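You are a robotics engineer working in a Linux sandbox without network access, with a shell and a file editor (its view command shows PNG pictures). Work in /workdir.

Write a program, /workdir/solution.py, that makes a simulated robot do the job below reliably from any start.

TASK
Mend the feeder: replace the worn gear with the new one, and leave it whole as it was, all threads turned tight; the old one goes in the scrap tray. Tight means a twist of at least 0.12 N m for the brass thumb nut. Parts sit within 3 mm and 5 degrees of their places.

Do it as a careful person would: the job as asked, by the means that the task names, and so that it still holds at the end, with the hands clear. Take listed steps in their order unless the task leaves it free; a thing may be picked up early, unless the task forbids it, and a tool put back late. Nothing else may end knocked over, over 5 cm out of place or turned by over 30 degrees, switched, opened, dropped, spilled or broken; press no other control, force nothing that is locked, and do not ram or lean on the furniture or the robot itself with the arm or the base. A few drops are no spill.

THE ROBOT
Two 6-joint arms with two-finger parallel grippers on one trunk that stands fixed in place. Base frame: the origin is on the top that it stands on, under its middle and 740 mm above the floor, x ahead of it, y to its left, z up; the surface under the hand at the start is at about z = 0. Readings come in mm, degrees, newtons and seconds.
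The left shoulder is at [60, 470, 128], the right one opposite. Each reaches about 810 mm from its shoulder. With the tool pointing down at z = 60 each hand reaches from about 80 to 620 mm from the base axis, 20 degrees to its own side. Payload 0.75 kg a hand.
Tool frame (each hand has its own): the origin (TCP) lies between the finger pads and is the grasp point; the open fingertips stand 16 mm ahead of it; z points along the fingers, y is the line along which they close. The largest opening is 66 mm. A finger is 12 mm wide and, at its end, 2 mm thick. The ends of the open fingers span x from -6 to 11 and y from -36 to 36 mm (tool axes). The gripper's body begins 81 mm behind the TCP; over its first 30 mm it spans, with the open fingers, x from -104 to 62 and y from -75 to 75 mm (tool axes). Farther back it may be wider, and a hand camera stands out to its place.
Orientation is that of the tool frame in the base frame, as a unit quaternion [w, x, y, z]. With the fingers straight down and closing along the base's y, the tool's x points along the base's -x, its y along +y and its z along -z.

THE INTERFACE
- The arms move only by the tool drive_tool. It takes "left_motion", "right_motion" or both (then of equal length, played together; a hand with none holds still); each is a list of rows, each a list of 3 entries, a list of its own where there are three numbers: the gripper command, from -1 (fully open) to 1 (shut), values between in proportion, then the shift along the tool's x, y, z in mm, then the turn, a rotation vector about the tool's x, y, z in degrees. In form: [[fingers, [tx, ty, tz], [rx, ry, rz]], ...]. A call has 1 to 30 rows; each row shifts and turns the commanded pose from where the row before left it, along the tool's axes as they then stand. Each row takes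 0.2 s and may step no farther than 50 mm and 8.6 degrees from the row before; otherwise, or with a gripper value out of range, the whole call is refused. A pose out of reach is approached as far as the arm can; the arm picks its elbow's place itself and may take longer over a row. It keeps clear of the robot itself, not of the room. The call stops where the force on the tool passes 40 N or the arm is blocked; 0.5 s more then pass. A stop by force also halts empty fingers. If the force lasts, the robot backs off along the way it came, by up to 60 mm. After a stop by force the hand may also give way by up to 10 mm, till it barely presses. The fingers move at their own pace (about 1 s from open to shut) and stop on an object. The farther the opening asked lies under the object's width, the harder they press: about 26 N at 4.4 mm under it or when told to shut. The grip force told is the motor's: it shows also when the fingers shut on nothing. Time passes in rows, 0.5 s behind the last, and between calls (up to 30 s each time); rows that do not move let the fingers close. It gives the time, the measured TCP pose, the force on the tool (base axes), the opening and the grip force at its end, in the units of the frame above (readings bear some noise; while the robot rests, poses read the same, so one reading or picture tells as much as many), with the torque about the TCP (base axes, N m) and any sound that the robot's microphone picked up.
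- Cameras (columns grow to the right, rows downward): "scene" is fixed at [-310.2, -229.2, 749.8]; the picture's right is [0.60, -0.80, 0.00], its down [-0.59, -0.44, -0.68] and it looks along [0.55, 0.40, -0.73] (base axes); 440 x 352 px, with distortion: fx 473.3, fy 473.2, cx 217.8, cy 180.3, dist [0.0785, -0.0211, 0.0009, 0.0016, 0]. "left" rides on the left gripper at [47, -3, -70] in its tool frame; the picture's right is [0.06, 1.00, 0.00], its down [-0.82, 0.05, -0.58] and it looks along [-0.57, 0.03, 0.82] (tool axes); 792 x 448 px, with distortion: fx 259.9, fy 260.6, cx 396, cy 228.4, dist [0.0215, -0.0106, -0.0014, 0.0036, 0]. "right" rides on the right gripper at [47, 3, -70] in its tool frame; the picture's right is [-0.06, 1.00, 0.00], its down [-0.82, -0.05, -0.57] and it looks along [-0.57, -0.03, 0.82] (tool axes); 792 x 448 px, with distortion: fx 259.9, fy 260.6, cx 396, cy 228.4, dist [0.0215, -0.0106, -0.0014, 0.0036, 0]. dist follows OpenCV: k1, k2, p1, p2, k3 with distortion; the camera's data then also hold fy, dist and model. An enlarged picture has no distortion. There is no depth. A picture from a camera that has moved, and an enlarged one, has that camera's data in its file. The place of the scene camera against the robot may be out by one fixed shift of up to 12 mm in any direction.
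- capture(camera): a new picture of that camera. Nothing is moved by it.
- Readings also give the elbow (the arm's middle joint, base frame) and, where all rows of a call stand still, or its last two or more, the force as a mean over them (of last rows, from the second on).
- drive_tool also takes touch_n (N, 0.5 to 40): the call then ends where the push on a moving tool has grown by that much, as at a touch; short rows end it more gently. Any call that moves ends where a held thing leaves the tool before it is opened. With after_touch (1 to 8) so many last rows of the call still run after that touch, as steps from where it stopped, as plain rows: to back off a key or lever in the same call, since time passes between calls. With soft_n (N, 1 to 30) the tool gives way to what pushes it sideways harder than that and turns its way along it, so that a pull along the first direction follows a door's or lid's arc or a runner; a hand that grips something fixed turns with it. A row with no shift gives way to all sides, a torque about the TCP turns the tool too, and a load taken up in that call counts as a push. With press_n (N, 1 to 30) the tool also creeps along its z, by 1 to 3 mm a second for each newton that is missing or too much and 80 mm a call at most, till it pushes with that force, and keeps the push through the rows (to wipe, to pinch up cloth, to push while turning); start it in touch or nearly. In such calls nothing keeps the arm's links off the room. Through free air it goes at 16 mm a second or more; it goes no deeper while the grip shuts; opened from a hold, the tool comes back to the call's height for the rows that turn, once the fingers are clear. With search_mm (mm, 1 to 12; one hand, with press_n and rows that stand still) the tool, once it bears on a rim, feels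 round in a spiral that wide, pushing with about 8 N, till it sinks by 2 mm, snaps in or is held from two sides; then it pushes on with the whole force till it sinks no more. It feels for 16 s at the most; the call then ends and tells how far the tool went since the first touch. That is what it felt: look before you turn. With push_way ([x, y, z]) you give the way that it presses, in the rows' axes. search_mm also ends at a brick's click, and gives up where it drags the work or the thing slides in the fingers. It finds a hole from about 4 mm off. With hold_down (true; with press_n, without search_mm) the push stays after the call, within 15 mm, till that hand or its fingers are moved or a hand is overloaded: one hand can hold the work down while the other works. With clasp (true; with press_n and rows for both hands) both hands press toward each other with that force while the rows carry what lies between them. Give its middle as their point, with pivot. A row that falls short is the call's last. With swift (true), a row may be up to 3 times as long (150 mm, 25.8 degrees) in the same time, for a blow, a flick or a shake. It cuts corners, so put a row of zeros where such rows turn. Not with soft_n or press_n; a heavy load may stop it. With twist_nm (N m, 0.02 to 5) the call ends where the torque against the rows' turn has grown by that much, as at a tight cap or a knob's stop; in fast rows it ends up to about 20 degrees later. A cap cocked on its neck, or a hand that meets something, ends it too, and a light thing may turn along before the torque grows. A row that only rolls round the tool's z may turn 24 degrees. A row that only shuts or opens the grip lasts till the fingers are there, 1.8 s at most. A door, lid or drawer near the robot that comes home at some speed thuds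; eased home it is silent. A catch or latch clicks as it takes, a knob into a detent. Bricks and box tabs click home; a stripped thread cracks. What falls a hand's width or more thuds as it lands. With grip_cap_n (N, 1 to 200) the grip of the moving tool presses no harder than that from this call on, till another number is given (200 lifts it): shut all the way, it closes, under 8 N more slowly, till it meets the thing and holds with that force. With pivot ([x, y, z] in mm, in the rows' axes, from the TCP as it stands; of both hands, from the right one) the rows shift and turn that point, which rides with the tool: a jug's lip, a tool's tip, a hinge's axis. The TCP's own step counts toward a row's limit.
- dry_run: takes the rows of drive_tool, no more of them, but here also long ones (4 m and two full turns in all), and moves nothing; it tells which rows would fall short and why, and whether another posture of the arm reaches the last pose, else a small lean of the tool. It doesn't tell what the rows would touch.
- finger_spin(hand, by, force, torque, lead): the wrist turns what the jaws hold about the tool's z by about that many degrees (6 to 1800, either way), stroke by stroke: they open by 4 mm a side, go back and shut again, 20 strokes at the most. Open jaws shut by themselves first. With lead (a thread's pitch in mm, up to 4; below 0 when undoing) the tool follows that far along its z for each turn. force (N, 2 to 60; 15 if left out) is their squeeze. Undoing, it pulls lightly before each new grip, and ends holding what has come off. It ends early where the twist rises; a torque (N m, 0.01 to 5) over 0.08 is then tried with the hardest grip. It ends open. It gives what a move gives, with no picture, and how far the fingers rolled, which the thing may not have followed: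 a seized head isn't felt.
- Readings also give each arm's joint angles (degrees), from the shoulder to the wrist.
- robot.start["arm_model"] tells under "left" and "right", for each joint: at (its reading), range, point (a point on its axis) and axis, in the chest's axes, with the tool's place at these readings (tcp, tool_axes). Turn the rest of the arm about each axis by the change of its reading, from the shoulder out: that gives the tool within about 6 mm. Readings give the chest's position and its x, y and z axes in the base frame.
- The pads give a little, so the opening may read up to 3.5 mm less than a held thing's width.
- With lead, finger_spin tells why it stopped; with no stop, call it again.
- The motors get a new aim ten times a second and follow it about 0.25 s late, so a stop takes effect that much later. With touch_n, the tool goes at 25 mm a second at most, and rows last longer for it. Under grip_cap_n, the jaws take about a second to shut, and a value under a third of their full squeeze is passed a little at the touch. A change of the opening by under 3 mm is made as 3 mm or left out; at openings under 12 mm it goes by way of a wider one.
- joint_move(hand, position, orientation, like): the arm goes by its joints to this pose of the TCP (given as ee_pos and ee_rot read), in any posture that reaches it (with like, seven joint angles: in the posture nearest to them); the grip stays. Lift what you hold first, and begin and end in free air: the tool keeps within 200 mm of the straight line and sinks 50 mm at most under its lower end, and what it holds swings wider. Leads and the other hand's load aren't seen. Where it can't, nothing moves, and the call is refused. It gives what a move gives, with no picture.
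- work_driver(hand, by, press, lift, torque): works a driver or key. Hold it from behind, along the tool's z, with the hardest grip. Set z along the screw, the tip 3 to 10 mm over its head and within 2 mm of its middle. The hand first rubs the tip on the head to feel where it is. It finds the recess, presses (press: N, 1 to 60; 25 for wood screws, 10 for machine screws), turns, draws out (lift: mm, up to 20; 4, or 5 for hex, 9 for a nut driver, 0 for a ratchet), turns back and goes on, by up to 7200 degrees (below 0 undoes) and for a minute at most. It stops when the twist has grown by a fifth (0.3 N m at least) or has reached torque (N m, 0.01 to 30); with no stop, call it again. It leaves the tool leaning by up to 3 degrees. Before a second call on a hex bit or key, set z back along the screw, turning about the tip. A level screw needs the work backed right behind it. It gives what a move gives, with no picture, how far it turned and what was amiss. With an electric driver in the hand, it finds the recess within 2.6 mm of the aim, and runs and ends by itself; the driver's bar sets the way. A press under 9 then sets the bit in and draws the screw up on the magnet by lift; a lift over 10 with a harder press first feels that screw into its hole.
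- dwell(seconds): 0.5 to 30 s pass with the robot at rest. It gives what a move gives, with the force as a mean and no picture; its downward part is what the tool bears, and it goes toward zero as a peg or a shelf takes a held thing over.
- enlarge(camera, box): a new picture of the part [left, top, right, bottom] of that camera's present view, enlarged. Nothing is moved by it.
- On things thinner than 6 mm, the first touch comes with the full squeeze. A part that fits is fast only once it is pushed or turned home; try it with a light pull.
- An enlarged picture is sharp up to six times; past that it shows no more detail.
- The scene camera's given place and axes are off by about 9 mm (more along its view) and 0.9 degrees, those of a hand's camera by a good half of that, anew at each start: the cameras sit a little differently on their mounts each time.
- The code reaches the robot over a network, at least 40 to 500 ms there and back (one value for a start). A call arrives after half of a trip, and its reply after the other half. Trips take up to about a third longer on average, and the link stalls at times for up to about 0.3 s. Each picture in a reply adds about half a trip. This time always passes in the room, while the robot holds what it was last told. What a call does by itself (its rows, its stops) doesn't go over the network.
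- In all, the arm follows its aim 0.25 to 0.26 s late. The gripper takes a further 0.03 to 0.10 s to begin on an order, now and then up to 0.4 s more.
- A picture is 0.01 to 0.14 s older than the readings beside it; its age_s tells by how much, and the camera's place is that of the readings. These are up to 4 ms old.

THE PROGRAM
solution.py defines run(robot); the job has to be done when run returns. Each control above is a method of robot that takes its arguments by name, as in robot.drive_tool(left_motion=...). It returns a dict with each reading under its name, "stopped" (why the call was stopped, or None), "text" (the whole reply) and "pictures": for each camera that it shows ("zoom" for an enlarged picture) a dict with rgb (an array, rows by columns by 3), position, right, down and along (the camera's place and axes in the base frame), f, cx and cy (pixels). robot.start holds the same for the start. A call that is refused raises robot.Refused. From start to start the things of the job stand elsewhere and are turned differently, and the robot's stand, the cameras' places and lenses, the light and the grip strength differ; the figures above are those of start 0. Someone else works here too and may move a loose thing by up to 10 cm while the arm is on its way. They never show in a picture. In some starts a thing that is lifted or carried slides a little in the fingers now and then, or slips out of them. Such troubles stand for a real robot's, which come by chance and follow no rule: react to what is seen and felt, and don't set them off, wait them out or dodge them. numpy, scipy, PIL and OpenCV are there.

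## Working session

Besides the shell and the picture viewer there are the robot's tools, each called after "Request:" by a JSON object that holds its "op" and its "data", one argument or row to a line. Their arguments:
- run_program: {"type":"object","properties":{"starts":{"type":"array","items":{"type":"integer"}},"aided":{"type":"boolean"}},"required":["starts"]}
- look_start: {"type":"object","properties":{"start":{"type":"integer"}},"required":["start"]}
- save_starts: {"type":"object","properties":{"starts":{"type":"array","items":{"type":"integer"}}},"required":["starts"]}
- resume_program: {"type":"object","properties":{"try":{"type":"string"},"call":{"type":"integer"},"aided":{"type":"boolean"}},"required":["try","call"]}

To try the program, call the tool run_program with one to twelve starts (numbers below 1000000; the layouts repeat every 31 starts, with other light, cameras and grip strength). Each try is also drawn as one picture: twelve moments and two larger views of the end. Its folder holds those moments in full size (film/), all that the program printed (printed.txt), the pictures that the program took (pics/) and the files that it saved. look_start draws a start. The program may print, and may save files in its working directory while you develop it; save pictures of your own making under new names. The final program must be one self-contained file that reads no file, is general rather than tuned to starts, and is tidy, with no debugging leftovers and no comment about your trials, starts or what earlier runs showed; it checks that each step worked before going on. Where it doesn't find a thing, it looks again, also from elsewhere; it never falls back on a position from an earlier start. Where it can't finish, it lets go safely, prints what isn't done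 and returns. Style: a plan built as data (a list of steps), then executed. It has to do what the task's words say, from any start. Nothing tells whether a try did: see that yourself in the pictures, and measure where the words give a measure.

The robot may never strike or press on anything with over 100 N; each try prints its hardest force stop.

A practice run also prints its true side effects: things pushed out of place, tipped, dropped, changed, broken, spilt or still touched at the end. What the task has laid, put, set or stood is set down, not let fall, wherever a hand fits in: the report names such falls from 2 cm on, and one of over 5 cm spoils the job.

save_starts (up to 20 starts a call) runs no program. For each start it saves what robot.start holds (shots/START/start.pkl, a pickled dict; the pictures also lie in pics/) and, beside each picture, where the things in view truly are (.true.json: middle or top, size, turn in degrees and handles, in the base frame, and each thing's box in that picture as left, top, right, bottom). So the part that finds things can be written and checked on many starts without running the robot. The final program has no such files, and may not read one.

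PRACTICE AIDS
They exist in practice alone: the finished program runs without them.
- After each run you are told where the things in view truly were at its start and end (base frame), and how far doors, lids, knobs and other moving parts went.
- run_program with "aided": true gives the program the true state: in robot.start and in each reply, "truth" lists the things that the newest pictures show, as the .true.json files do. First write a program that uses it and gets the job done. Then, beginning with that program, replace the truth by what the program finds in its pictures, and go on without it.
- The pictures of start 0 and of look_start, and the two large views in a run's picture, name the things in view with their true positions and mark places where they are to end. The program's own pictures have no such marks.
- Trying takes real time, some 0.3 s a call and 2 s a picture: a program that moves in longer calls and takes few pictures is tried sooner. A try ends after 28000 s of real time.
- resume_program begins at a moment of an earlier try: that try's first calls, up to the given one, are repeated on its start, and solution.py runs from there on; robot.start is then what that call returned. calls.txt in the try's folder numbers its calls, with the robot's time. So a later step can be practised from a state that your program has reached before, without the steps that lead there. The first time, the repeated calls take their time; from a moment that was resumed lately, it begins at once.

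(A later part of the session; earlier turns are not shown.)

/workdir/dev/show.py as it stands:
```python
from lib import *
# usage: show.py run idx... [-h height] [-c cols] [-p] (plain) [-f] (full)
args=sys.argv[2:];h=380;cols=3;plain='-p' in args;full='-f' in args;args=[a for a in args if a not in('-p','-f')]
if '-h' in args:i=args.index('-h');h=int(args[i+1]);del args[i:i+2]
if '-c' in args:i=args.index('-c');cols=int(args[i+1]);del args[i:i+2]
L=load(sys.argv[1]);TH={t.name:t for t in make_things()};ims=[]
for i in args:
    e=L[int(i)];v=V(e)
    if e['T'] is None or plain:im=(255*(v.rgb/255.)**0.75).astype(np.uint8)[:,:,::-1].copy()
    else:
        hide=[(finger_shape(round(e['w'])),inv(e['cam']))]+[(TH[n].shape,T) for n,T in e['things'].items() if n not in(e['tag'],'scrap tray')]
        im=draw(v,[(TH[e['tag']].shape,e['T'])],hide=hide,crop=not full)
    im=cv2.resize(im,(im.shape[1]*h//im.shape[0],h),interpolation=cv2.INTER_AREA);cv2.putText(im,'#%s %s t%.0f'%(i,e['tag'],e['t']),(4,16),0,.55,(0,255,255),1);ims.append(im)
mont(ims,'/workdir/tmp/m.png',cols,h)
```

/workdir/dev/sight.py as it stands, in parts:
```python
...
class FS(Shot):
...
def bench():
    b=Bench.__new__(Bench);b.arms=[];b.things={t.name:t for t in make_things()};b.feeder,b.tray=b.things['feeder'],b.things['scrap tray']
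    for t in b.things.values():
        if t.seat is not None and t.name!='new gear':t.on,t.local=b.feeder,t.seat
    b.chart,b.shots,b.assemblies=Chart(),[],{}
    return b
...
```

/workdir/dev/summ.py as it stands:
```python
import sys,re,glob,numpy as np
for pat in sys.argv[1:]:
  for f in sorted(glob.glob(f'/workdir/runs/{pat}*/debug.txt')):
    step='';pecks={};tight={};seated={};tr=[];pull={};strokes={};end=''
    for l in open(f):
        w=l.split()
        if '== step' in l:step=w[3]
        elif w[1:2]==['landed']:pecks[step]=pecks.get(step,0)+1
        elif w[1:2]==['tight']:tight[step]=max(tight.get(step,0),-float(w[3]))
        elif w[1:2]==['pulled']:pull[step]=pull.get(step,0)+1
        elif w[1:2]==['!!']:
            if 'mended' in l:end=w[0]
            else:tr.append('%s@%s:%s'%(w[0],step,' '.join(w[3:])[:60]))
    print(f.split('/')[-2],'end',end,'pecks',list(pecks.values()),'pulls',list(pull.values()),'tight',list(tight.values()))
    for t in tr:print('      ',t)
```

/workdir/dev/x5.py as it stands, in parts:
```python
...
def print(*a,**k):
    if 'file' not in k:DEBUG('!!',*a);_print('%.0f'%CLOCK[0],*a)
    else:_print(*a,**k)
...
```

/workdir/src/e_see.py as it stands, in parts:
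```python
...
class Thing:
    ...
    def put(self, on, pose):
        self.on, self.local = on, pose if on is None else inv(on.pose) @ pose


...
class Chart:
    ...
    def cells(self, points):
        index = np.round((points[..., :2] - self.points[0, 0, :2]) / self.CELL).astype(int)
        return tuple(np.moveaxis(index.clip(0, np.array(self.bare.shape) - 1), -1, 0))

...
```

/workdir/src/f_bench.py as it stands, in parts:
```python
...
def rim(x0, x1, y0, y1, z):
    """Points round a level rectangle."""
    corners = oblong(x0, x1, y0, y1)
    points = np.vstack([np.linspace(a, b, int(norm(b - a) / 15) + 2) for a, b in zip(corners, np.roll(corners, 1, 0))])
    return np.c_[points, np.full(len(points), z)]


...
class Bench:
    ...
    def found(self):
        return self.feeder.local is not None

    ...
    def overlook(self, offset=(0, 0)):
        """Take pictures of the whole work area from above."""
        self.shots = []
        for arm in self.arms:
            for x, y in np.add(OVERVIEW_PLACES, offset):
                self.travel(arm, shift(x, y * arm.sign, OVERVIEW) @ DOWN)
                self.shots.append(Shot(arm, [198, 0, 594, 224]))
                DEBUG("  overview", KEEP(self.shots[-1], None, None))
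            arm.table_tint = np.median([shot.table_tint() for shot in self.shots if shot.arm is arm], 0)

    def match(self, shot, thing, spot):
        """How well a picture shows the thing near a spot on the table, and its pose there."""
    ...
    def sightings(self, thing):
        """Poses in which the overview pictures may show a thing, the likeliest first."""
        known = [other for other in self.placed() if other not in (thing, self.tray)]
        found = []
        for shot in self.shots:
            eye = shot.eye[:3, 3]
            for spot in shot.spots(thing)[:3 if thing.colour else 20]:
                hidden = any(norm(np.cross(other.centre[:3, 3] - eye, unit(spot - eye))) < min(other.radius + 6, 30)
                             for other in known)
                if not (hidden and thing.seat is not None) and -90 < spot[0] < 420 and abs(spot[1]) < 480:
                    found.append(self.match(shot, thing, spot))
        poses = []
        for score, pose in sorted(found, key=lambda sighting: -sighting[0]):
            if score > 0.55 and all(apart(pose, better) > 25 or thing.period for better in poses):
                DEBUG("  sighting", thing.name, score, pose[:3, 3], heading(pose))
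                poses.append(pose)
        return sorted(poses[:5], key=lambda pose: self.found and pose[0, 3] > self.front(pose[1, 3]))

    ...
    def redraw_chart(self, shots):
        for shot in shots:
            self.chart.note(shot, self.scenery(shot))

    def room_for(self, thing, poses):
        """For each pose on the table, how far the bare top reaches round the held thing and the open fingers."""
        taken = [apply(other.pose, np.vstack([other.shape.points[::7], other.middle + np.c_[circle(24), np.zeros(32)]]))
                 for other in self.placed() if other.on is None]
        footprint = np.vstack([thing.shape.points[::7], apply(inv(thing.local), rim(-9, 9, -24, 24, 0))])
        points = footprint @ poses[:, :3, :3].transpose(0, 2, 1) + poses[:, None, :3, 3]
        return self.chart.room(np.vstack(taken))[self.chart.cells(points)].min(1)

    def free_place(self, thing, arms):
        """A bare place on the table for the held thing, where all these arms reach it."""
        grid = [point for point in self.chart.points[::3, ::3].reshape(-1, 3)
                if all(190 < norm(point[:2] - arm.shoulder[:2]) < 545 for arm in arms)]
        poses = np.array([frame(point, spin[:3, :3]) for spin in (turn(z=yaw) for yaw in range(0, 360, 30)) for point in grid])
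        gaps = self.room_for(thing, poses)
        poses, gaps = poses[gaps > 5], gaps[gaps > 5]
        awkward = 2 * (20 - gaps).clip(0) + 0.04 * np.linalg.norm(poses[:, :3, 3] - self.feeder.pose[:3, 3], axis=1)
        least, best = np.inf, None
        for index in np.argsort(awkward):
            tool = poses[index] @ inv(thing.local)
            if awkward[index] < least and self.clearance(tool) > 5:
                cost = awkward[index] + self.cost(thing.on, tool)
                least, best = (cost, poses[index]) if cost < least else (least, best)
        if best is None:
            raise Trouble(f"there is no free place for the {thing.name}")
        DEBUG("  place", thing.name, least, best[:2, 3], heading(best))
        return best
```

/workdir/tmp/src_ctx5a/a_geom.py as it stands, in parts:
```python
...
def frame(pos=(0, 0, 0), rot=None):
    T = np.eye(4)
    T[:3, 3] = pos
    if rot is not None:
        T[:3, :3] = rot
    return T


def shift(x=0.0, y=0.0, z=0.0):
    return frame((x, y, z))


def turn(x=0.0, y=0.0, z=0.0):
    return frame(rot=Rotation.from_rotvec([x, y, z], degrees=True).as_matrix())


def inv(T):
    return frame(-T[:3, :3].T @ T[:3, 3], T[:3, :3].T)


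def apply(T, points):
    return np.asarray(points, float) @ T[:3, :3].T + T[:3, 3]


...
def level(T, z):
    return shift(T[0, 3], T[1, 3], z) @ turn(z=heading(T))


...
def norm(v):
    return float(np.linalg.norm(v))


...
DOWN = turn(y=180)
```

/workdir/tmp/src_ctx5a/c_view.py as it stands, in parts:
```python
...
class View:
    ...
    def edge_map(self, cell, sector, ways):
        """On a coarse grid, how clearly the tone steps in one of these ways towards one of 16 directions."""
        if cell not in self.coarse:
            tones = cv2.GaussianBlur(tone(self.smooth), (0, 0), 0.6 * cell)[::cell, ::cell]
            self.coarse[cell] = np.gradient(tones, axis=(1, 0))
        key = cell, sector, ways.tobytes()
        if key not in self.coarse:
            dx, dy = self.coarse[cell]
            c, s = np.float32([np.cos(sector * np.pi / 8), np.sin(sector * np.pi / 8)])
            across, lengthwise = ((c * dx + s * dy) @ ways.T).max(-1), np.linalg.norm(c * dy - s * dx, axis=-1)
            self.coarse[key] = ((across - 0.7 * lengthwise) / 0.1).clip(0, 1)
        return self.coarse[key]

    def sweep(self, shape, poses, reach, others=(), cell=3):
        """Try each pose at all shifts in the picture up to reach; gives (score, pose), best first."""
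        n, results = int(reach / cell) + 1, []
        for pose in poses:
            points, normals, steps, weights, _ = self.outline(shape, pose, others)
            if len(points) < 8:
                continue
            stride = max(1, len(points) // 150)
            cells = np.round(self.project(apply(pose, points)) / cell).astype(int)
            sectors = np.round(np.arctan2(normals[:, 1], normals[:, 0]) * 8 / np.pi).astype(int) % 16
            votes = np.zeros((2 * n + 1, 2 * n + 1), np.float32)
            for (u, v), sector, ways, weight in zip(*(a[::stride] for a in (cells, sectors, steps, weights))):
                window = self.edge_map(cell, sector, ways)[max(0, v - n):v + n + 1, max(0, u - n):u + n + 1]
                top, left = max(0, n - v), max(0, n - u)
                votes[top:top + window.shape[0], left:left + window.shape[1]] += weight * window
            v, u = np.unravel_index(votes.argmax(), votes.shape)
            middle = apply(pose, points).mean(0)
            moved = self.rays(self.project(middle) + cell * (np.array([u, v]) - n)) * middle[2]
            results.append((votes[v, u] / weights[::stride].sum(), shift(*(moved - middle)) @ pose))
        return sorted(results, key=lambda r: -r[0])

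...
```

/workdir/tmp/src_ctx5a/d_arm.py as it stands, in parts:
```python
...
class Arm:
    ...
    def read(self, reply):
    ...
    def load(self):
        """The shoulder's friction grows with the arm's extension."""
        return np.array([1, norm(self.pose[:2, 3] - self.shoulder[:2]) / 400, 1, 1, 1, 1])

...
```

Request:
{"op": "run_program", "data": {
  "starts": [38,40,41,43,44,45,46,47,48,50,51,89]
}}

```text
start 38: the simulator could not run this start; take another

start 40: the program ran to its end; ended at 1336 s after 772 calls; force stops 0; side effects: none; picture: runs/030_start40/film.png
truly, at the start (base frame, mm): filament feeder middle [140.0, 45.0, 46.0], turned 52.0 degrees; new gear middle [50.0, -155.0, 16.0], turned 154.0 degrees; idler lever middle [156.0, 51.0, 68.0], turned 52.0 degrees; feeder cover middle [140.0, 45.0, 89.0], turned 52.0 degrees; brass thumb nut middle [118.0, 18.0, 93.0], turned 52.0 degrees; brass thumb nut middle [161.0, 72.0, 93.0], turned 52.0 degrees; worn gear middle [140.0, 45.0, 65.0], turned 52.0 degrees; scrap tray top [73.0, 203.0, 4.0], turned 93.0 degrees
truly, at the end (base frame, mm): filament feeder middle [136.0, 53.0, 46.0], turned 53.0 degrees; new gear middle [136.0, 54.0, 65.0], turned -157.0 degrees; idler lever middle [152.0, 60.0, 68.0], turned 53.0 degrees; feeder cover middle [135.0, 53.0, 89.0], turned 53.0 degrees; brass thumb nut middle [114.0, 25.0, 93.0], turned -157.0 degrees; brass thumb nut middle [157.0, 81.0, 93.0], turned 124.0 degrees; worn gear middle [72.0, 208.0, 11.0], turned -28.0 degrees; scrap tray top [73.0, 203.0, 4.0], turned 93.0 degrees; scrap tray middle [73.0, 203.0, 11.0], turned 93.0 degrees; spares board middle [118.0, -166.0, 8.0], turned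 106.0 degrees
1336 mended

start 41: the simulator could not run this start; take another

start 43: the program did not end by itself; ended at 230 s after 125 calls; force stops 0; side effects: feeder nut1 is still touched; picture: runs/030_start43/film.png
truly, at the start (base frame, mm): filament feeder middle [209.0, 31.0, 46.0], turned -63.0 degrees; new gear middle [138.0, 230.0, 16.0], turned 102.0 degrees; idler lever middle [208.0, 14.0, 68.0], turned -63.0 degrees; feeder cover middle [209.0, 31.0, 89.0], turned -63.0 degrees; brass thumb nut middle [193.0, 62.0, 93.0], turned -63.0 degrees; brass thumb nut middle [225.0, 0.0, 93.0], turned -63.0 degrees; worn gear middle [209.0, 31.0, 65.0], turned -63.0 degrees; scrap tray top [167.0, -121.0, 4.0], turned -71.0 degrees; feeder leaflet middle [396.0, 133.0, 133.0], turned -89.0 degrees; scrap tray middle [167.0, -121.0, 11.0], turned -71.0 degrees; spares board middle [154.0, 252.0, 8.0], turned -126.0 degrees
truly, at the end (base frame, mm): filament feeder middle [209.0, 31.0, 46.0], turned -63.0 degrees; new gear middle [138.0, 230.0, 16.0], turned 102.0 degrees; idler lever middle [208.0, 14.0, 68.0], turned -63.0 degrees; feeder cover middle [209.0, 31.0, 89.0], turned -63.0 degrees; brass thumb nut middle [193.0, 62.0, 93.0], turned -63.0 degrees; brass thumb nut middle [225.0, -1.0, 140.0], turned -127.0 degrees; worn gear middle [209.0, 31.0, 65.0], turned -63.0 degrees; scrap tray top [167.0, -121.0, 4.0], turned -71.0 degrees; scrap tray middle [167.0, -121.0, 11.0], turned -71.0 degrees; feeder leaflet middle [396.0, 133.0, 133.0], turned -89.0 degrees; spares board middle [154.0, 252.0, 8.0], turned -126.0 degrees

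start 44: the simulator could not run this start; take another

start 45: the simulator could not run this start; take another

start 46: the program ran to its end; ended at 1545 s after 989 calls; force stops 0; side effects: none; picture: runs/030_start46/film.png
truly, at the start (base frame, mm): filament feeder middle [123.0, 21.0, 46.0], turned 65.0 degrees; new gear middle [98.0, -160.0, 16.0], turned -1.0 degrees; idler lever middle [137.0, 31.0, 68.0], turned 65.0 degrees; feeder cover middle [123.0, 21.0, 89.0], turned 65.0 degrees; brass thumb nut middle [108.0, -11.0, 93.0], turned 65.0 degrees; brass thumb nut middle [137.0, 53.0, 93.0], turned 65.0 degrees; spares board middle [37.0, -184.0, 8.0], turned 65.0 degrees; scrap tray middle [18.0, 196.0, 11.0], turned 100.0 degrees
truly, at the end (base frame, mm): filament feeder middle [119.0, 19.0, 46.0], turned 69.0 degrees; idler lever middle [132.0, 30.0, 68.0], turned 69.0 degrees; feeder cover middle [119.0, 19.0, 89.0], turned 69.0 degrees; brass thumb nut middle [107.0, -14.0, 93.0], turned 142.0 degrees; brass thumb nut middle [131.0, 52.0, 93.0], turned -106.0 degrees; scrap tray middle [18.0, 195.0, 11.0], turned 100.0 degrees; spares board middle [37.0, -184.0, 8.0], turned 65.0 degrees
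1545 mended

start 47: the program ran to its end; ended at 1217 s after 782 calls; force stops 0; side effects: none; picture: runs/030_start47/film.png
truly, at the start (base frame, mm): filament feeder middle [141.0, -54.0, 46.0], turned -130.0 degrees; new gear middle [193.0, 275.0, 16.0], turned -64.0 degrees; idler lever middle [124.0, -59.0, 68.0], turned -130.0 degrees; feeder cover middle [141.0, -54.0, 89.0], turned -130.0 degrees; brass thumb nut middle [163.0, -27.0, 93.0], turned -130.0 degrees; brass thumb nut middle [118.0, -80.0, 93.0], turned -130.0 degrees; scrap tray top [136.0, -244.0, 4.0], turned -110.0 degrees; scrap tray middle [136.0, -244.0, 11.0], turned -110.0 degrees; feeder leaflet middle [423.0, -38.0, 133.0], turned -110.0 degrees; spares board middle [151.0, 233.0, 8.0], turned -82.0 degrees
truly, at the end (base frame, mm): filament feeder middle [139.0, -53.0, 46.0], turned -146.0 degrees; idler lever middle [122.0, -54.0, 68.0], turned -146.0 degrees; feeder cover middle [139.0, -53.0, 89.0], turned -146.0 degrees; brass thumb nut middle [168.0, -33.0, 93.0], turned 160.0 degrees; brass thumb nut middle [110.0, -72.0, 93.0], turned -125.0 degrees; worn gear middle [136.0, -247.0, 11.0], turned -20.0 degrees; scrap tray top [136.0, -244.0, 4.0], turned -110.0 degrees; scrap tray middle [136.0, -244.0, 11.0], turned -110.0 degrees; spares board middle [151.0, 233.0, 8.0], turned -82.0 degrees
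778 Trouble: the first nut is not to be seen.
1217 mended

start 48: the program ran to its end; ended at 1300 s after 725 calls; force stops 0; side effects: none; picture: runs/030_start48/film.png
truly, at the start (base frame, mm): filament feeder middle [209.0, -55.0, 46.0], turned 122.0 degrees; new gear middle [142.0, -254.0, 16.0], turned -51.0 degrees; idler lever middle [209.0, -38.0, 68.0], turned 122.0 degrees; feeder cover middle [209.0, -55.0, 89.0], turned 122.0 degrees; brass thumb nut middle [227.0, -85.0, 93.0], turned 122.0 degrees; brass thumb nut middle [190.0, -26.0, 93.0], turned 122.0 degrees; worn gear middle [209.0, -55.0, 65.0], turned 122.0 degrees; scrap tray top [132.0, 168.0, 4.0], turned 59.0 degrees; spares board middle [172.0, -288.0, 8.0], turned 99.0 degrees; scrap tray middle [132.0, 168.0, 11.0], turned 59.0 degrees
truly, at the end (base frame, mm): filament feeder middle [202.0, -56.0, 46.0], turned 126.0 degrees; new gear middle [202.0, -56.0, 65.0], turned -76.0 degrees; idler lever middle [200.0, -38.0, 68.0], turned 127.0 degrees; feeder cover middle [202.0, -57.0, 89.0], turned 125.0 degrees; brass thumb nut middle [222.0, -85.0, 93.0], turned -139.0 degrees; brass thumb nut middle [182.0, -28.0, 93.0], turned -70.0 degrees; worn gear middle [132.0, 166.0, 11.0], turned 179.0 degrees; scrap tray top [132.0, 168.0, 4.0], turned 59.0 degrees; spares board middle [172.0, -288.0, 8.0], turned 99.0 degrees; scrap tray middle [132.0, 168.0, 11.0], turned 59.0 degrees
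truly, parts that move: brown mailer front wall turns from 90 (shut) to 0 (open) degrees: 0 at the start, 0 to 0 on the way, 0 at the end; brown mailer left front ear turns from 90 (shut) to 0 (open) degrees: -0 at the start, -0 to -0 on the way, -0 at the end
1300 mended

start 50: the program ran to its end; ended at 1142 s after 774 calls; force stops 0; side effects: none; picture: runs/030_start50/film.png
truly, at the start (base frame, mm): filament feeder middle [155.0, -37.0, 46.0], turned -88.0 degrees; new gear middle [70.0, 239.0, 16.0], turned -67.0 degrees; idler lever middle [147.0, -52.0, 68.0], turned -88.0 degrees; feeder cover middle [155.0, -37.0, 89.0], turned -88.0 degrees; brass thumb nut middle [154.0, -2.0, 93.0], turned -88.0 degrees; brass thumb nut middle [156.0, -72.0, 93.0], turned -88.0 degrees; worn gear middle [155.0, -37.0, 65.0], turned -88.0 degrees; scrap tray top [189.0, -235.0, 4.0], turned -80.0 degrees; scrap tray middle [189.0, -235.0, 11.0], turned -80.0 degrees; spares board middle [108.0, 240.0, 8.0], turned -102.0 degrees; feeder leaflet middle [370.0, 13.0, 133.0], turned -86.0 degrees
truly, at the end (base frame, mm): filament feeder middle [155.0, -42.0, 46.0], turned -92.0 degrees; new gear middle [155.0, -42.0, 65.0], turned 21.0 degrees; idler lever middle [146.0, -58.0, 68.0], turned -91.0 degrees; feeder cover middle [155.0, -43.0, 89.0], turned -92.0 degrees; brass thumb nut middle [157.0, -7.0, 93.0], turned -56.0 degrees; brass thumb nut middle [154.0, -77.0, 93.0], turned -115.0 degrees; worn gear middle [187.0, -236.0, 11.0], turned -19.0 degrees; scrap tray top [189.0, -236.0, 4.0], turned -80.0 degrees; scrap tray middle [189.0, -236.0, 11.0], turned -80.0 degrees; spares board middle [108.0, 240.0, 8.0], turned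 -102.0 degrees
674 Trouble: the lever does not sit in its place.
1142 mended

start 51: the program ran to its end; ended at 1272 s after 693 calls; force stops 0; side effects: none; picture: runs/030_start51/film.png
truly, at the start (base frame, mm): filament feeder middle [158.0, 38.0, 46.0], turned -80.0 degrees; new gear middle [105.0, 214.0, 16.0], turned -99.0 degrees; idler lever middle [152.0, 22.0, 68.0], turned -80.0 degrees; feeder cover middle [158.0, 38.0, 89.0], turned -80.0 degrees; brass thumb nut middle [152.0, 73.0, 93.0], turned -80.0 degrees; brass thumb nut middle [164.0, 4.0, 93.0], turned -80.0 degrees; scrap tray top [130.0, -152.0, 4.0], turned -63.0 degrees; feeder leaflet middle [405.0, 161.0, 133.0], turned -88.0 degrees; scrap tray middle [130.0, -152.0, 11.0], turned -63.0 degrees; spares board middle [183.0, 264.0, 8.0], turned -108.0 degrees
truly, at the end (base frame, mm): filament feeder middle [156.0, 37.0, 46.0], turned -81.0 degrees; idler lever middle [150.0, 21.0, 68.0], turned -82.0 degrees; feeder cover middle [157.0, 37.0, 89.0], turned -81.0 degrees; brass thumb nut middle [151.0, 72.0, 93.0], turned 16.0 degrees; brass thumb nut middle [162.0, 3.0, 93.0], turned -20.0 degrees; worn gear middle [132.0, -156.0, 11.0], turned -3.0 degrees; scrap tray top [130.0, -152.0, 4.0], turned -63.0 degrees; spares board middle [183.0, 264.0, 8.0], turned -108.0 degrees; feeder leaflet middle [405.0, 161.0, 133.0], turned -88.0 degrees; scrap tray middle [130.0, -152.0, 11.0], turned -63.0 degrees
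1272 mended

start 89: the simulator could not run this start; take another
```

```bash
cd /workdir; python3 dev/summ.py 030; ls runs | grep 030; cat runs/030_start43/printed.txt; tail -12 runs/030_start43/debug.txt | cut -c1-160; tail -3 runs/030_start43/calls.txt | cut -c1-200; ls -la runs/030_start43 runs/030_start40; du -sh runs; df -h /workdir /tmp | cat; free -g
```

```text
030_start38 end  pecks [] pulls [] tight []
030_start40 end 1336 pecks [2, 1, 1, 1, 1] pulls [1, 1, 1, 1] tight [0.29, 0.27]
030_start41 end  pecks [] pulls [] tight []
030_start43 end  pecks [] pulls [1] tight []
030_start44 end  pecks [] pulls [] tight []
030_start45 end  pecks [] pulls [] tight []
030_start46 end 1545 pecks [1, 1, 3, 1, 1] pulls [1, 1, 1, 1] tight [0.32, 0.27]
030_start47 end 1217 pecks [1, 4, 1, 1, 1] pulls [1, 1, 1, 1] tight [0.29, 0.32]
       778@12:the first nut is not to be seen.
030_start48 end 1300 pecks [1, 1, 3, 1, 1] pulls [1, 1, 1, 1] tight [0.28, 0.34]
030_start50 end 1142 pecks [1, 6, 1, 1, 1] pulls [1, 1, 1, 1] tight [0.29, 0.3]
       674@10:the lever does not sit in its place.
030_start51 end 1272 pecks [1, 1, 1, 1, 1] pulls [1, 1, 1, 1] tight [0.33, 0.31]
030_start89 end  pecks [] pulls [] tight []
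030_start38
030_start40
030_start41
030_start43
030_start44
030_start45
030_start46
030_start47
030_start48
030_start50
030_start51
030_start89
214   grip [ 0.07 -0.36  1.22  0.56  0.04  0.36] 23.20
218     pull 0.10 -1.10
220     pull 0.40 -1.90
220     pull 0.71 -3.30
222     pull 1.82 -1.20
223     pull 3.45 -4.10
224     pull 4.34 -6.20
224   feeder 0.00 0.92 [-0.7   0.2  -0.06  0.36  0.71 -0.14] at [216.41  36.51  -0.05] #30
224   in hand first nut 0.83 [ 0.05  0.04 -0.23 -0.28  0.57  0.  ] #31
224   pulled [  0.65   0.19  10.6   -3.15   0.27 140.52] -6.20 
228   in hand first nut 0.80 [ 0.09  0.01 -0.21 -0.2   1.03 -0.  ] #32
230 == step 3 set_aside ('first nut',) call 125
123 228.0 s drive_tool
124 228.3 s enlarge
125 230.1 s dwell
runs/030_start40:
total 21584
drwxr-xr-x  4 agent agent     4096 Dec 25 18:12 .
drwxr-xr-x 67 agent agent     4096 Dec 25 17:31 ..
-rw-r--r--  1 agent agent    17241 Jan  1  1970 calls.txt
-rw-r--r--  1 agent agent    29881 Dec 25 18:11 debug.txt
drwxr-xr-x  2 agent agent     4096 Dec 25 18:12 film
-rw-r--r--  1 agent agent  1208083 Jan  1  1970 film.png
-rw-r--r--  1 agent agent 17473498 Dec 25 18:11 log.pkl
drwxr-xr-x  2 agent agent    12288 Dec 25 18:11 pics
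-rw-r--r--  1 agent agent       12 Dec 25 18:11 printed.txt
-rw-r--r--  1 agent agent    86061 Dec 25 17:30 solution.py
-rw-r--r--  1 agent agent  3141444 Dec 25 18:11 state.pkl
-rw-r--r--  1 agent agent   100132 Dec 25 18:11 trace.txt

runs/030_start43:
total 1344
drwxr-xr-x  4 agent agent    4096 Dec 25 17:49 .
drwxr-xr-x 67 agent agent    4096 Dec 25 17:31 ..
-rw-r--r--  1 agent agent    2614 Jan  1  1970 calls.txt
-rw-r--r--  1 agent agent    4424 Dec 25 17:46 debug.txt
drwxr-xr-x  2 agent agent    4096 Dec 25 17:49 film
-rw-r--r--  1 agent agent 1255330 Jan  1  1970 film.png
drwxr-xr-x  2 agent agent    4096 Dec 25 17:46 pics
-rw-r--r--  1 agent agent       0 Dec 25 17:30 printed.txt
-rw-r--r--  1 agent agent   86061 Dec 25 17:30 solution.py
2.2G	runs
Filesystem      Size  Used Avail Use% Mounted on
/dev/vda        252G  3.8G   78G   5% /
/dev/vda        252G  3.8G   78G   5% /
               total        used        free      shared  buff/cache   available
Mem:               3           0           3           0           0           3
Swap:              0           0           0
```

```bash
cd /workdir && for s in 38 41 44 45 89; do echo == $s; tail -2 runs/030_start$s/debug.txt | cut -c1-120; ls -la --time-style=full-iso runs/030_start$s/debug.txt | cut -c30-; done; dmesg 2>/dev/null | tail -5; cd dev; cat > t2.py <<'EOF'
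import resource
R=lambda m:print(m,resource.getrusage(resource.RUSAGE_SELF).ru_maxrss//1024,'MB',round(time.process_time(),1))
import time
from sight import *
R('import')
L=load('029_start61');b=bench();b.shots=[FS(e) for e in L if e['tag']=='overview'][:6];del L;R('shots')
for t in (b.feeder,b.tray,b.things['new gear']):
    P=b.sightings(t);t.put(None,level(P[0],0));R(t.name)
    print(sum(v.nbytes if hasattr(v,'nbytes') else 0 for s in b.shots for v in s.view.coarse.values())>>20)
b.redraw_chart(b.shots);R('chart')
class A:pose=shift(100,100,100)@DOWN
for n in ('first nut','cover','lever'):
    t=b.things[n];t.on=A();t.local=inv(t.grip)
    grid=b.chart.points[::3,::3].reshape(-1,3)[:1500]
    poses=np.array([frame(point, spin[:3, :3]) for spin in (turn(z=yaw) for yaw in range(0, 360, 30)) for point in grid])
    b.room_for(t,poses);R(n);print(len(t.shape.points[::7]))
EOF
python3 t2.py
```

```text
== 38
39   overview #3
42   overview #4
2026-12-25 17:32:02.490430834 +0000 runs/030_start38/debug.txt
== 41
41   overview #4
46   overview #5
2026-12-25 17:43:37.326399630 +0000 runs/030_start41/debug.txt
== 44
47   overview #6
49   overview #7
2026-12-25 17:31:36.866431985 +0000 runs/030_start44/debug.txt
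== 45
61   sighting feeder 0.87 [246.59  48.94  -3.09] -75.98
61   sighting feeder 0.56 [240.38  53.73 -11.82] -76.00
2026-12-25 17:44:06.838398304 +0000 runs/030_start45/debug.txt
== 89
79   sighting scrap tray 0.64 [ 138.59 -146.58  -15.23] 66.13
84   scrap tray 40 1.00 [ 2.05 -0.64  0.64  0.04  0.02  0.61] at [ 132.37 -148.67    0.64] #11
 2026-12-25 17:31:53.286431247 +0000 runs/030_start89/debug.txt
import 82 MB 0.8
shots 173 MB 1.1
  sighting feeder 0.7531677394413769 [173.66 -73.09  -2.17] -107.09218727771115
  sighting feeder 0.7399582732139443 [206.31 -96.03  -2.39] -108.91648392515141
feeder 404 MB 9.1
272
  sighting scrap tray 0.9310896969675653 [ 141.17 -251.73    0.58] 121.76288955942778
scrap tray 412 MB 9.5
280
  sighting new gear 1.0 [132.85 279.68   1.82] 0.17164115723134032
  sighting new gear 0.8782299401789182 [ 224.21 -110.75    0.7 ] -0.09144537961615432
  sighting new gear 0.7676327291974625 [338.1   26.22  -0.68] -0.05947570972098023
  sighting new gear 0.6374022597379096 [382.1   71.61   1.29] -0.21876940532550793
  sighting new gear 0.6097301947981294 [394.63  23.66   3.53] 0.1045257241265232
new gear 498 MB 13.7
359
chart 507 MB 15.2
first nut 710 MB 15.8
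195
cover 710 MB 16.0
104
lever 710 MB 16.2
118
```

```bash
cd /workdir && python3 - <<'EOF'
p='src/c_view.py';s=open(p).read()
s=s.replace("self.coarse[key] = ((across - 0.7 * lengthwise) / 0.1).clip(0, 1)","self.coarse[key] = (2550 * (across - 0.7 * lengthwise)).clip(0, 255).astype(np.uint8)")
s=s.replace("how clearly the tone steps in one of these ways","how clearly (0 to 255) the tone steps in one of these ways")
s=s.replace("+= weight * window","+= np.float32(weight / 255) * window")
s=s.replace("across, lengthwise = ((c * dx + s * dy) @ ways.T).max(-1), np.linalg.norm(c * dy - s * dx, axis=-1)",
"""across = np.max(cv2.split(cv2.transform(c * dx + s * dy, ways)), 0)
            lengthwise = np.sqrt(cv2.transform((c * dy - s * dx) ** 2, np.ones((1, 3))))""")
open(p,'w').write(s)
p='src/f_bench.py';s=open(p).read()
s=s.replace('''                    found.append(self.match(shot, thing, spot))
''','''                    found.append(self.match(shot, thing, spot))
            shot.view.coarse.clear()
''')
old=s[s.index("        footprint = np.vstack([thing.shape.points[::7]"):s.index("    def free_place(self, thing, arms):")]
new='''        footprint = np.vstack([thing.shape.points, apply(inv(thing.local), rim(-9, 9, -24, 24, 0))])
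        room, gaps = self.chart.room(np.vstack(taken)), np.inf
        for point in np.unique(np.round(footprint[:, :2] / 3), axis=0) * 3:
            gaps = np.minimum(gaps, room[self.chart.cells(poses[:, :2, :2] @ point + poses[:, :2, 3])])
        return gaps

'''
s=s.replace(old,new)
open(p,'w').write(s)
EOF
cd dev; python3 t2.py; cd ..; awk '$1>=585 && $1<=700' runs/030_start50/debug.txt | grep -v "lower\|settle" | cut -c1-170
```

```text
import 81 MB 0.9
shots 173 MB 1.2
  sighting feeder 0.7531677394413769 [173.66 -73.09  -2.17] -107.09218727771115
  sighting feeder 0.7399582732139443 [206.31 -96.03  -2.39] -108.91648392515141
feeder 174 MB 7.7
0
  sighting scrap tray 0.9310896969675653 [ 141.17 -251.73    0.58] 121.76288955942778
scrap tray 174 MB 8.1
0
  sighting new gear 1.0 [132.85 279.68   1.82] 0.17164115723134032
  sighting new gear 0.8782299401789182 [ 224.21 -110.75    0.7 ] -0.09144537961615432
  sighting new gear 0.7676327291974625 [338.1   26.22  -0.68] -0.05947570972098023
  sighting new gear 0.6374022597379096 [382.1   71.61   1.29] -0.21876940532550793
  sighting new gear 0.6097301947981294 [394.63  23.66   3.53] 0.1045257241265232
new gear 174 MB 13.5
0
chart 174 MB 15.2
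first nut 174 MB 15.4
195
cover 174 MB 15.7
104
lever 174 MB 15.9
118
585 == step 10 fit ('lever',) call 348
594   lever 25 0.94 [-2.57 -1.53  0.65  0.23 -0.13  0.06] at [ 220.48 -337.46    0.33] #90
597   lever 6 0.99 [ 1.07  0.4   0.04  0.09 -0.24 -0.18] at [ 221.38 -338.16    0.37] #91
604   take lever [-0.57 -0.48  0.15  0.3  -0.41 -0.05] -1.20
608   in hand lever 0.82 [-0.69  0.06  0.01  0.05 -0.86  0.02] #92
611   feeder 25 0.99 [-0.73 -4.78 -0.24 -0.33  0.08 -3.15] at [147.17 -35.08  -0.23] #93
615   feeder 0 0.97 [-0.09  0.39  0.34 -0.01 -0.07 -0.16] at [149.6  -35.64   0.34] #94
615   in hand lever 0.91 [ 0.16  0.03 -0.46  0.08  0.96  0.04] #95
622   feeder 0.00 0.95 [-0.18 -0.1  -0.01 -0.19  0.01 -0.09] at [149.61 -35.04  -0.01] #96
622   aim (0, 0) [ 0.13 -0.24  0.25  0.19  0.2  -0.05]
627   feeder 0.00 0.95 [ 0.06 -0.15 -0.03  0.01 -0.05  0.05] at [150.42 -35.19  -0.03] #97
627   in hand lever 0.90 [ 0.08 -0.   -0.04  0.08  0.51 -0.06] #98
627   landed [-1.81  0.65 19.14 -0.19 -0.63 -0.43] 7.80 
627   felt -0.17 [-1.82  0.62 19.3  -0.19 -0.63 -0.43]
629   in hand lever 0.94 [-0.08 -0.03  0.11  0.07  0.01  0.01] #99
631   feeder 0.00 0.96 [-0.03  0.02 -0.15  0.02  0.03  0.  ] at [150.48 -34.92  -0.15] #100
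631   aim (0, 0) [-0.05 -0.36  0.41  0.25 -0.14 -0.22]
636   feeder 0.00 0.95 [0.11 0.55 0.23 0.06 0.03 0.01] at [150.9  -35.2    0.23] #101
636   in hand lever 0.92 [ 0.13 -0.04 -0.18  0.04  0.12  0.06] #102
636   landed [ 2.08 -0.25 19.46 -0.2  -1.01  0.15] 8.90 
636   felt -0.00 [ 2.09 -0.22 19.3  -0.2  -1.01  0.15]
638   in hand lever 0.95 [-0.13 -0.03  0.21  0.04 -0.14  0.  ] #103
642   feeder 0.00 0.97 [ 0.21 -0.36 -0.25 -0.08 -0.02 -0.07] at [150.22 -35.54  -0.25] #104
642   aim (0, 0) [ 0.13 -0.2  -1.09  0.18  0.01  0.18]
648   feeder 0.00 0.93 [-0.14 -0.15  0.19 -0.02 -0.01  0.01] at [150.46 -35.32   0.19] #105
648   in hand lever 0.89 [ 0.1   0.01 -0.15  0.05  0.03 -0.02] #106
648   landed [-0.3  -0.02 18.33 -0.3  -0.76  0.06] 7.20 
648   felt -1.00 [-0.36 -0.23 19.3  -0.3  -0.76  0.06]
650   in hand lever 0.87 [ 0.02  0.04 -0.05  0.06 -0.06 -0.04] #107
656   feeder 0.00 0.94 [-0.03  0.18 -0.04 -0.01  0.04 -0.03] at [150.77 -35.26  -0.04] #108
656   aim (0.8, 0) [ 0.26 -0.    0.38 -0.06 -0.01 -0.44]
669   feeder 0.00 0.90 [ 0.09 -0.03  0.02  0.01 -0.11 -0.  ] at [150.77 -35.56   0.02] #109
669   in hand lever 0.95 [-0.09  0.03  0.04  0.04  0.78 -0.11] #110
669   landed [ 0.41 -0.64  1.09 -1.01 -0.6   0.53] 11.90 
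674   feeder 0.00 0.91 [-0.05  0.43 -0.35  0.2   0.02  0.03] at [151.22 -34.98  -0.35] #111
674   lever 5 0.95 [0.59 0.1  5.2  0.04 0.13 1.19] at [167.67 -56.82  64.18] #112
674   seated [ 0.93 -0.54  6.18 -0.98 -0.44  1.72]
674 !! Trouble: the lever does not sit in its place.
678   seated [ 0.93 -0.54  6.18 -0.98 -0.44  1.72]
681   feeder 25 0.96 [ 0.19 -0.97  0.54 -0.05  0.04  0.14] at [149.24 -35.2    0.54] #113
684   feeder 0 0.92 [-0.17  0.57  0.25  0.06  0.03 -0.05] at [150.08 -35.2    0.25] #114
692   take lever [ 0.85 -0.04  0.61  0.34 -0.31 -0.36] -1.70
698   in hand lever 0.84 [-0.07  0.02  5.21  0.08 -0.73 -0.25] #115
700   feeder 25 0.98 [-0.01 -0.84 -0.48 -0.02  0.01  0.06] at [148.96 -35.25  -0.48] #116
```

```bash
cd /workdir/dev && python3 show.py 030_start50 110 111 112 113 114 115 -c 3 -h 330 -f; grep -n "" ../runs/030_start50/trace.txt | awk -F' t' '{split($2,a," "); if (a[1]>=668 && a[1]<=679) print}' | cut -c1-230
```

```text
324:430 t668.1 r n1 g1.00 [0.1, -0.1, 2.8, 0.1, 0.0, -0.0] p[173.4, -52.8, 84.7] q[75.4, 18.1, 93.5, -1.4, 67.3, 77.6] F[2.0, 5.1, 7.1] T[-0.16, 0.17, -0.01] w11.3/33 
325:431 t669.0 r n1 g1.00 [0.0, -0.0, 2.0, -0.0, 0.0, -0.0] p[173.7, -52.9, 83.8] q[75.3, 18.1, 93.7, -1.4, 67.2, 77.6] F[0.7, 4.4, 11.9] T[-0.19, 0.17, 0.05] w11.3/33 
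326:434 t670.7 r n1 g1.00 [-0.0, -0.0, -2.6, 0.0, 0.0, 0.0] p[173.6, -52.9, 83.7] q[75.3, 18.1, 93.7, -1.4, 67.1, 77.6] F[1.0, 2.3, 8.1] T[0.09, -0.02, 0.01] w11.3/33 
327:435 t671.8 r n1 g0.30 [0.0, 0.0, 0.0, 0.0, 0.0, 0.0] p[173.3, -55.7, 81.8] q[75.3, 18.3, 93.7, -1.4, 67.8, 77.6] F[0.5, -1.7, 6.0] T[0.28, 0.02, -0.02] w22.9/0 
328:436 t673.6 r n5 g0.30 [-0.7, 1.4, -28.1, -0.7, -0.2, 0.0] p[171.5, -58.4, 93.3] q[75.5, 17.8, 92.2, -1.5, 71.2, 77.7] F[0.9, 3.4, -7.3] T[0.23, 0.01, -0.02] w23.5/1 
329:439 t675.4 l n1 g0.19 [0.0, 0.0, 0.0, 0.0, 0.0, 0.0] p[198.2, 397.2, 308.7] q[27.1, -38.0, 107.1, 0.6, 106.9, 26.4] F[0.6, -0.8, 0.2] T[0.0, 0.03, 0.03] w26.7/0 
330:440 t676.3 r n1 g0.30 [0.0, 0.0, 0.0, 0.0, 0.0, 0.0] p[171.7, -58.3, 94.8] q[75.5, 17.7, 92.0, -1.5, 71.4, 77.7] F[0.8, 2.5, -5.8] T[0.2, 0.03, -0.01] w23.2/1 
331:441 t678.5 r n7 g0.30 [-0.4, -0.3, -26.6, -0.1, -0.0, 0.0] p[171.3, -58.6, 121.2] q[75.5, 16.2, 89.0, -1.5, 76.1, 77.7] F[1.0, 1.2, -5.6] T[0.21, -0.03, 0.02] w23.2/0 
```

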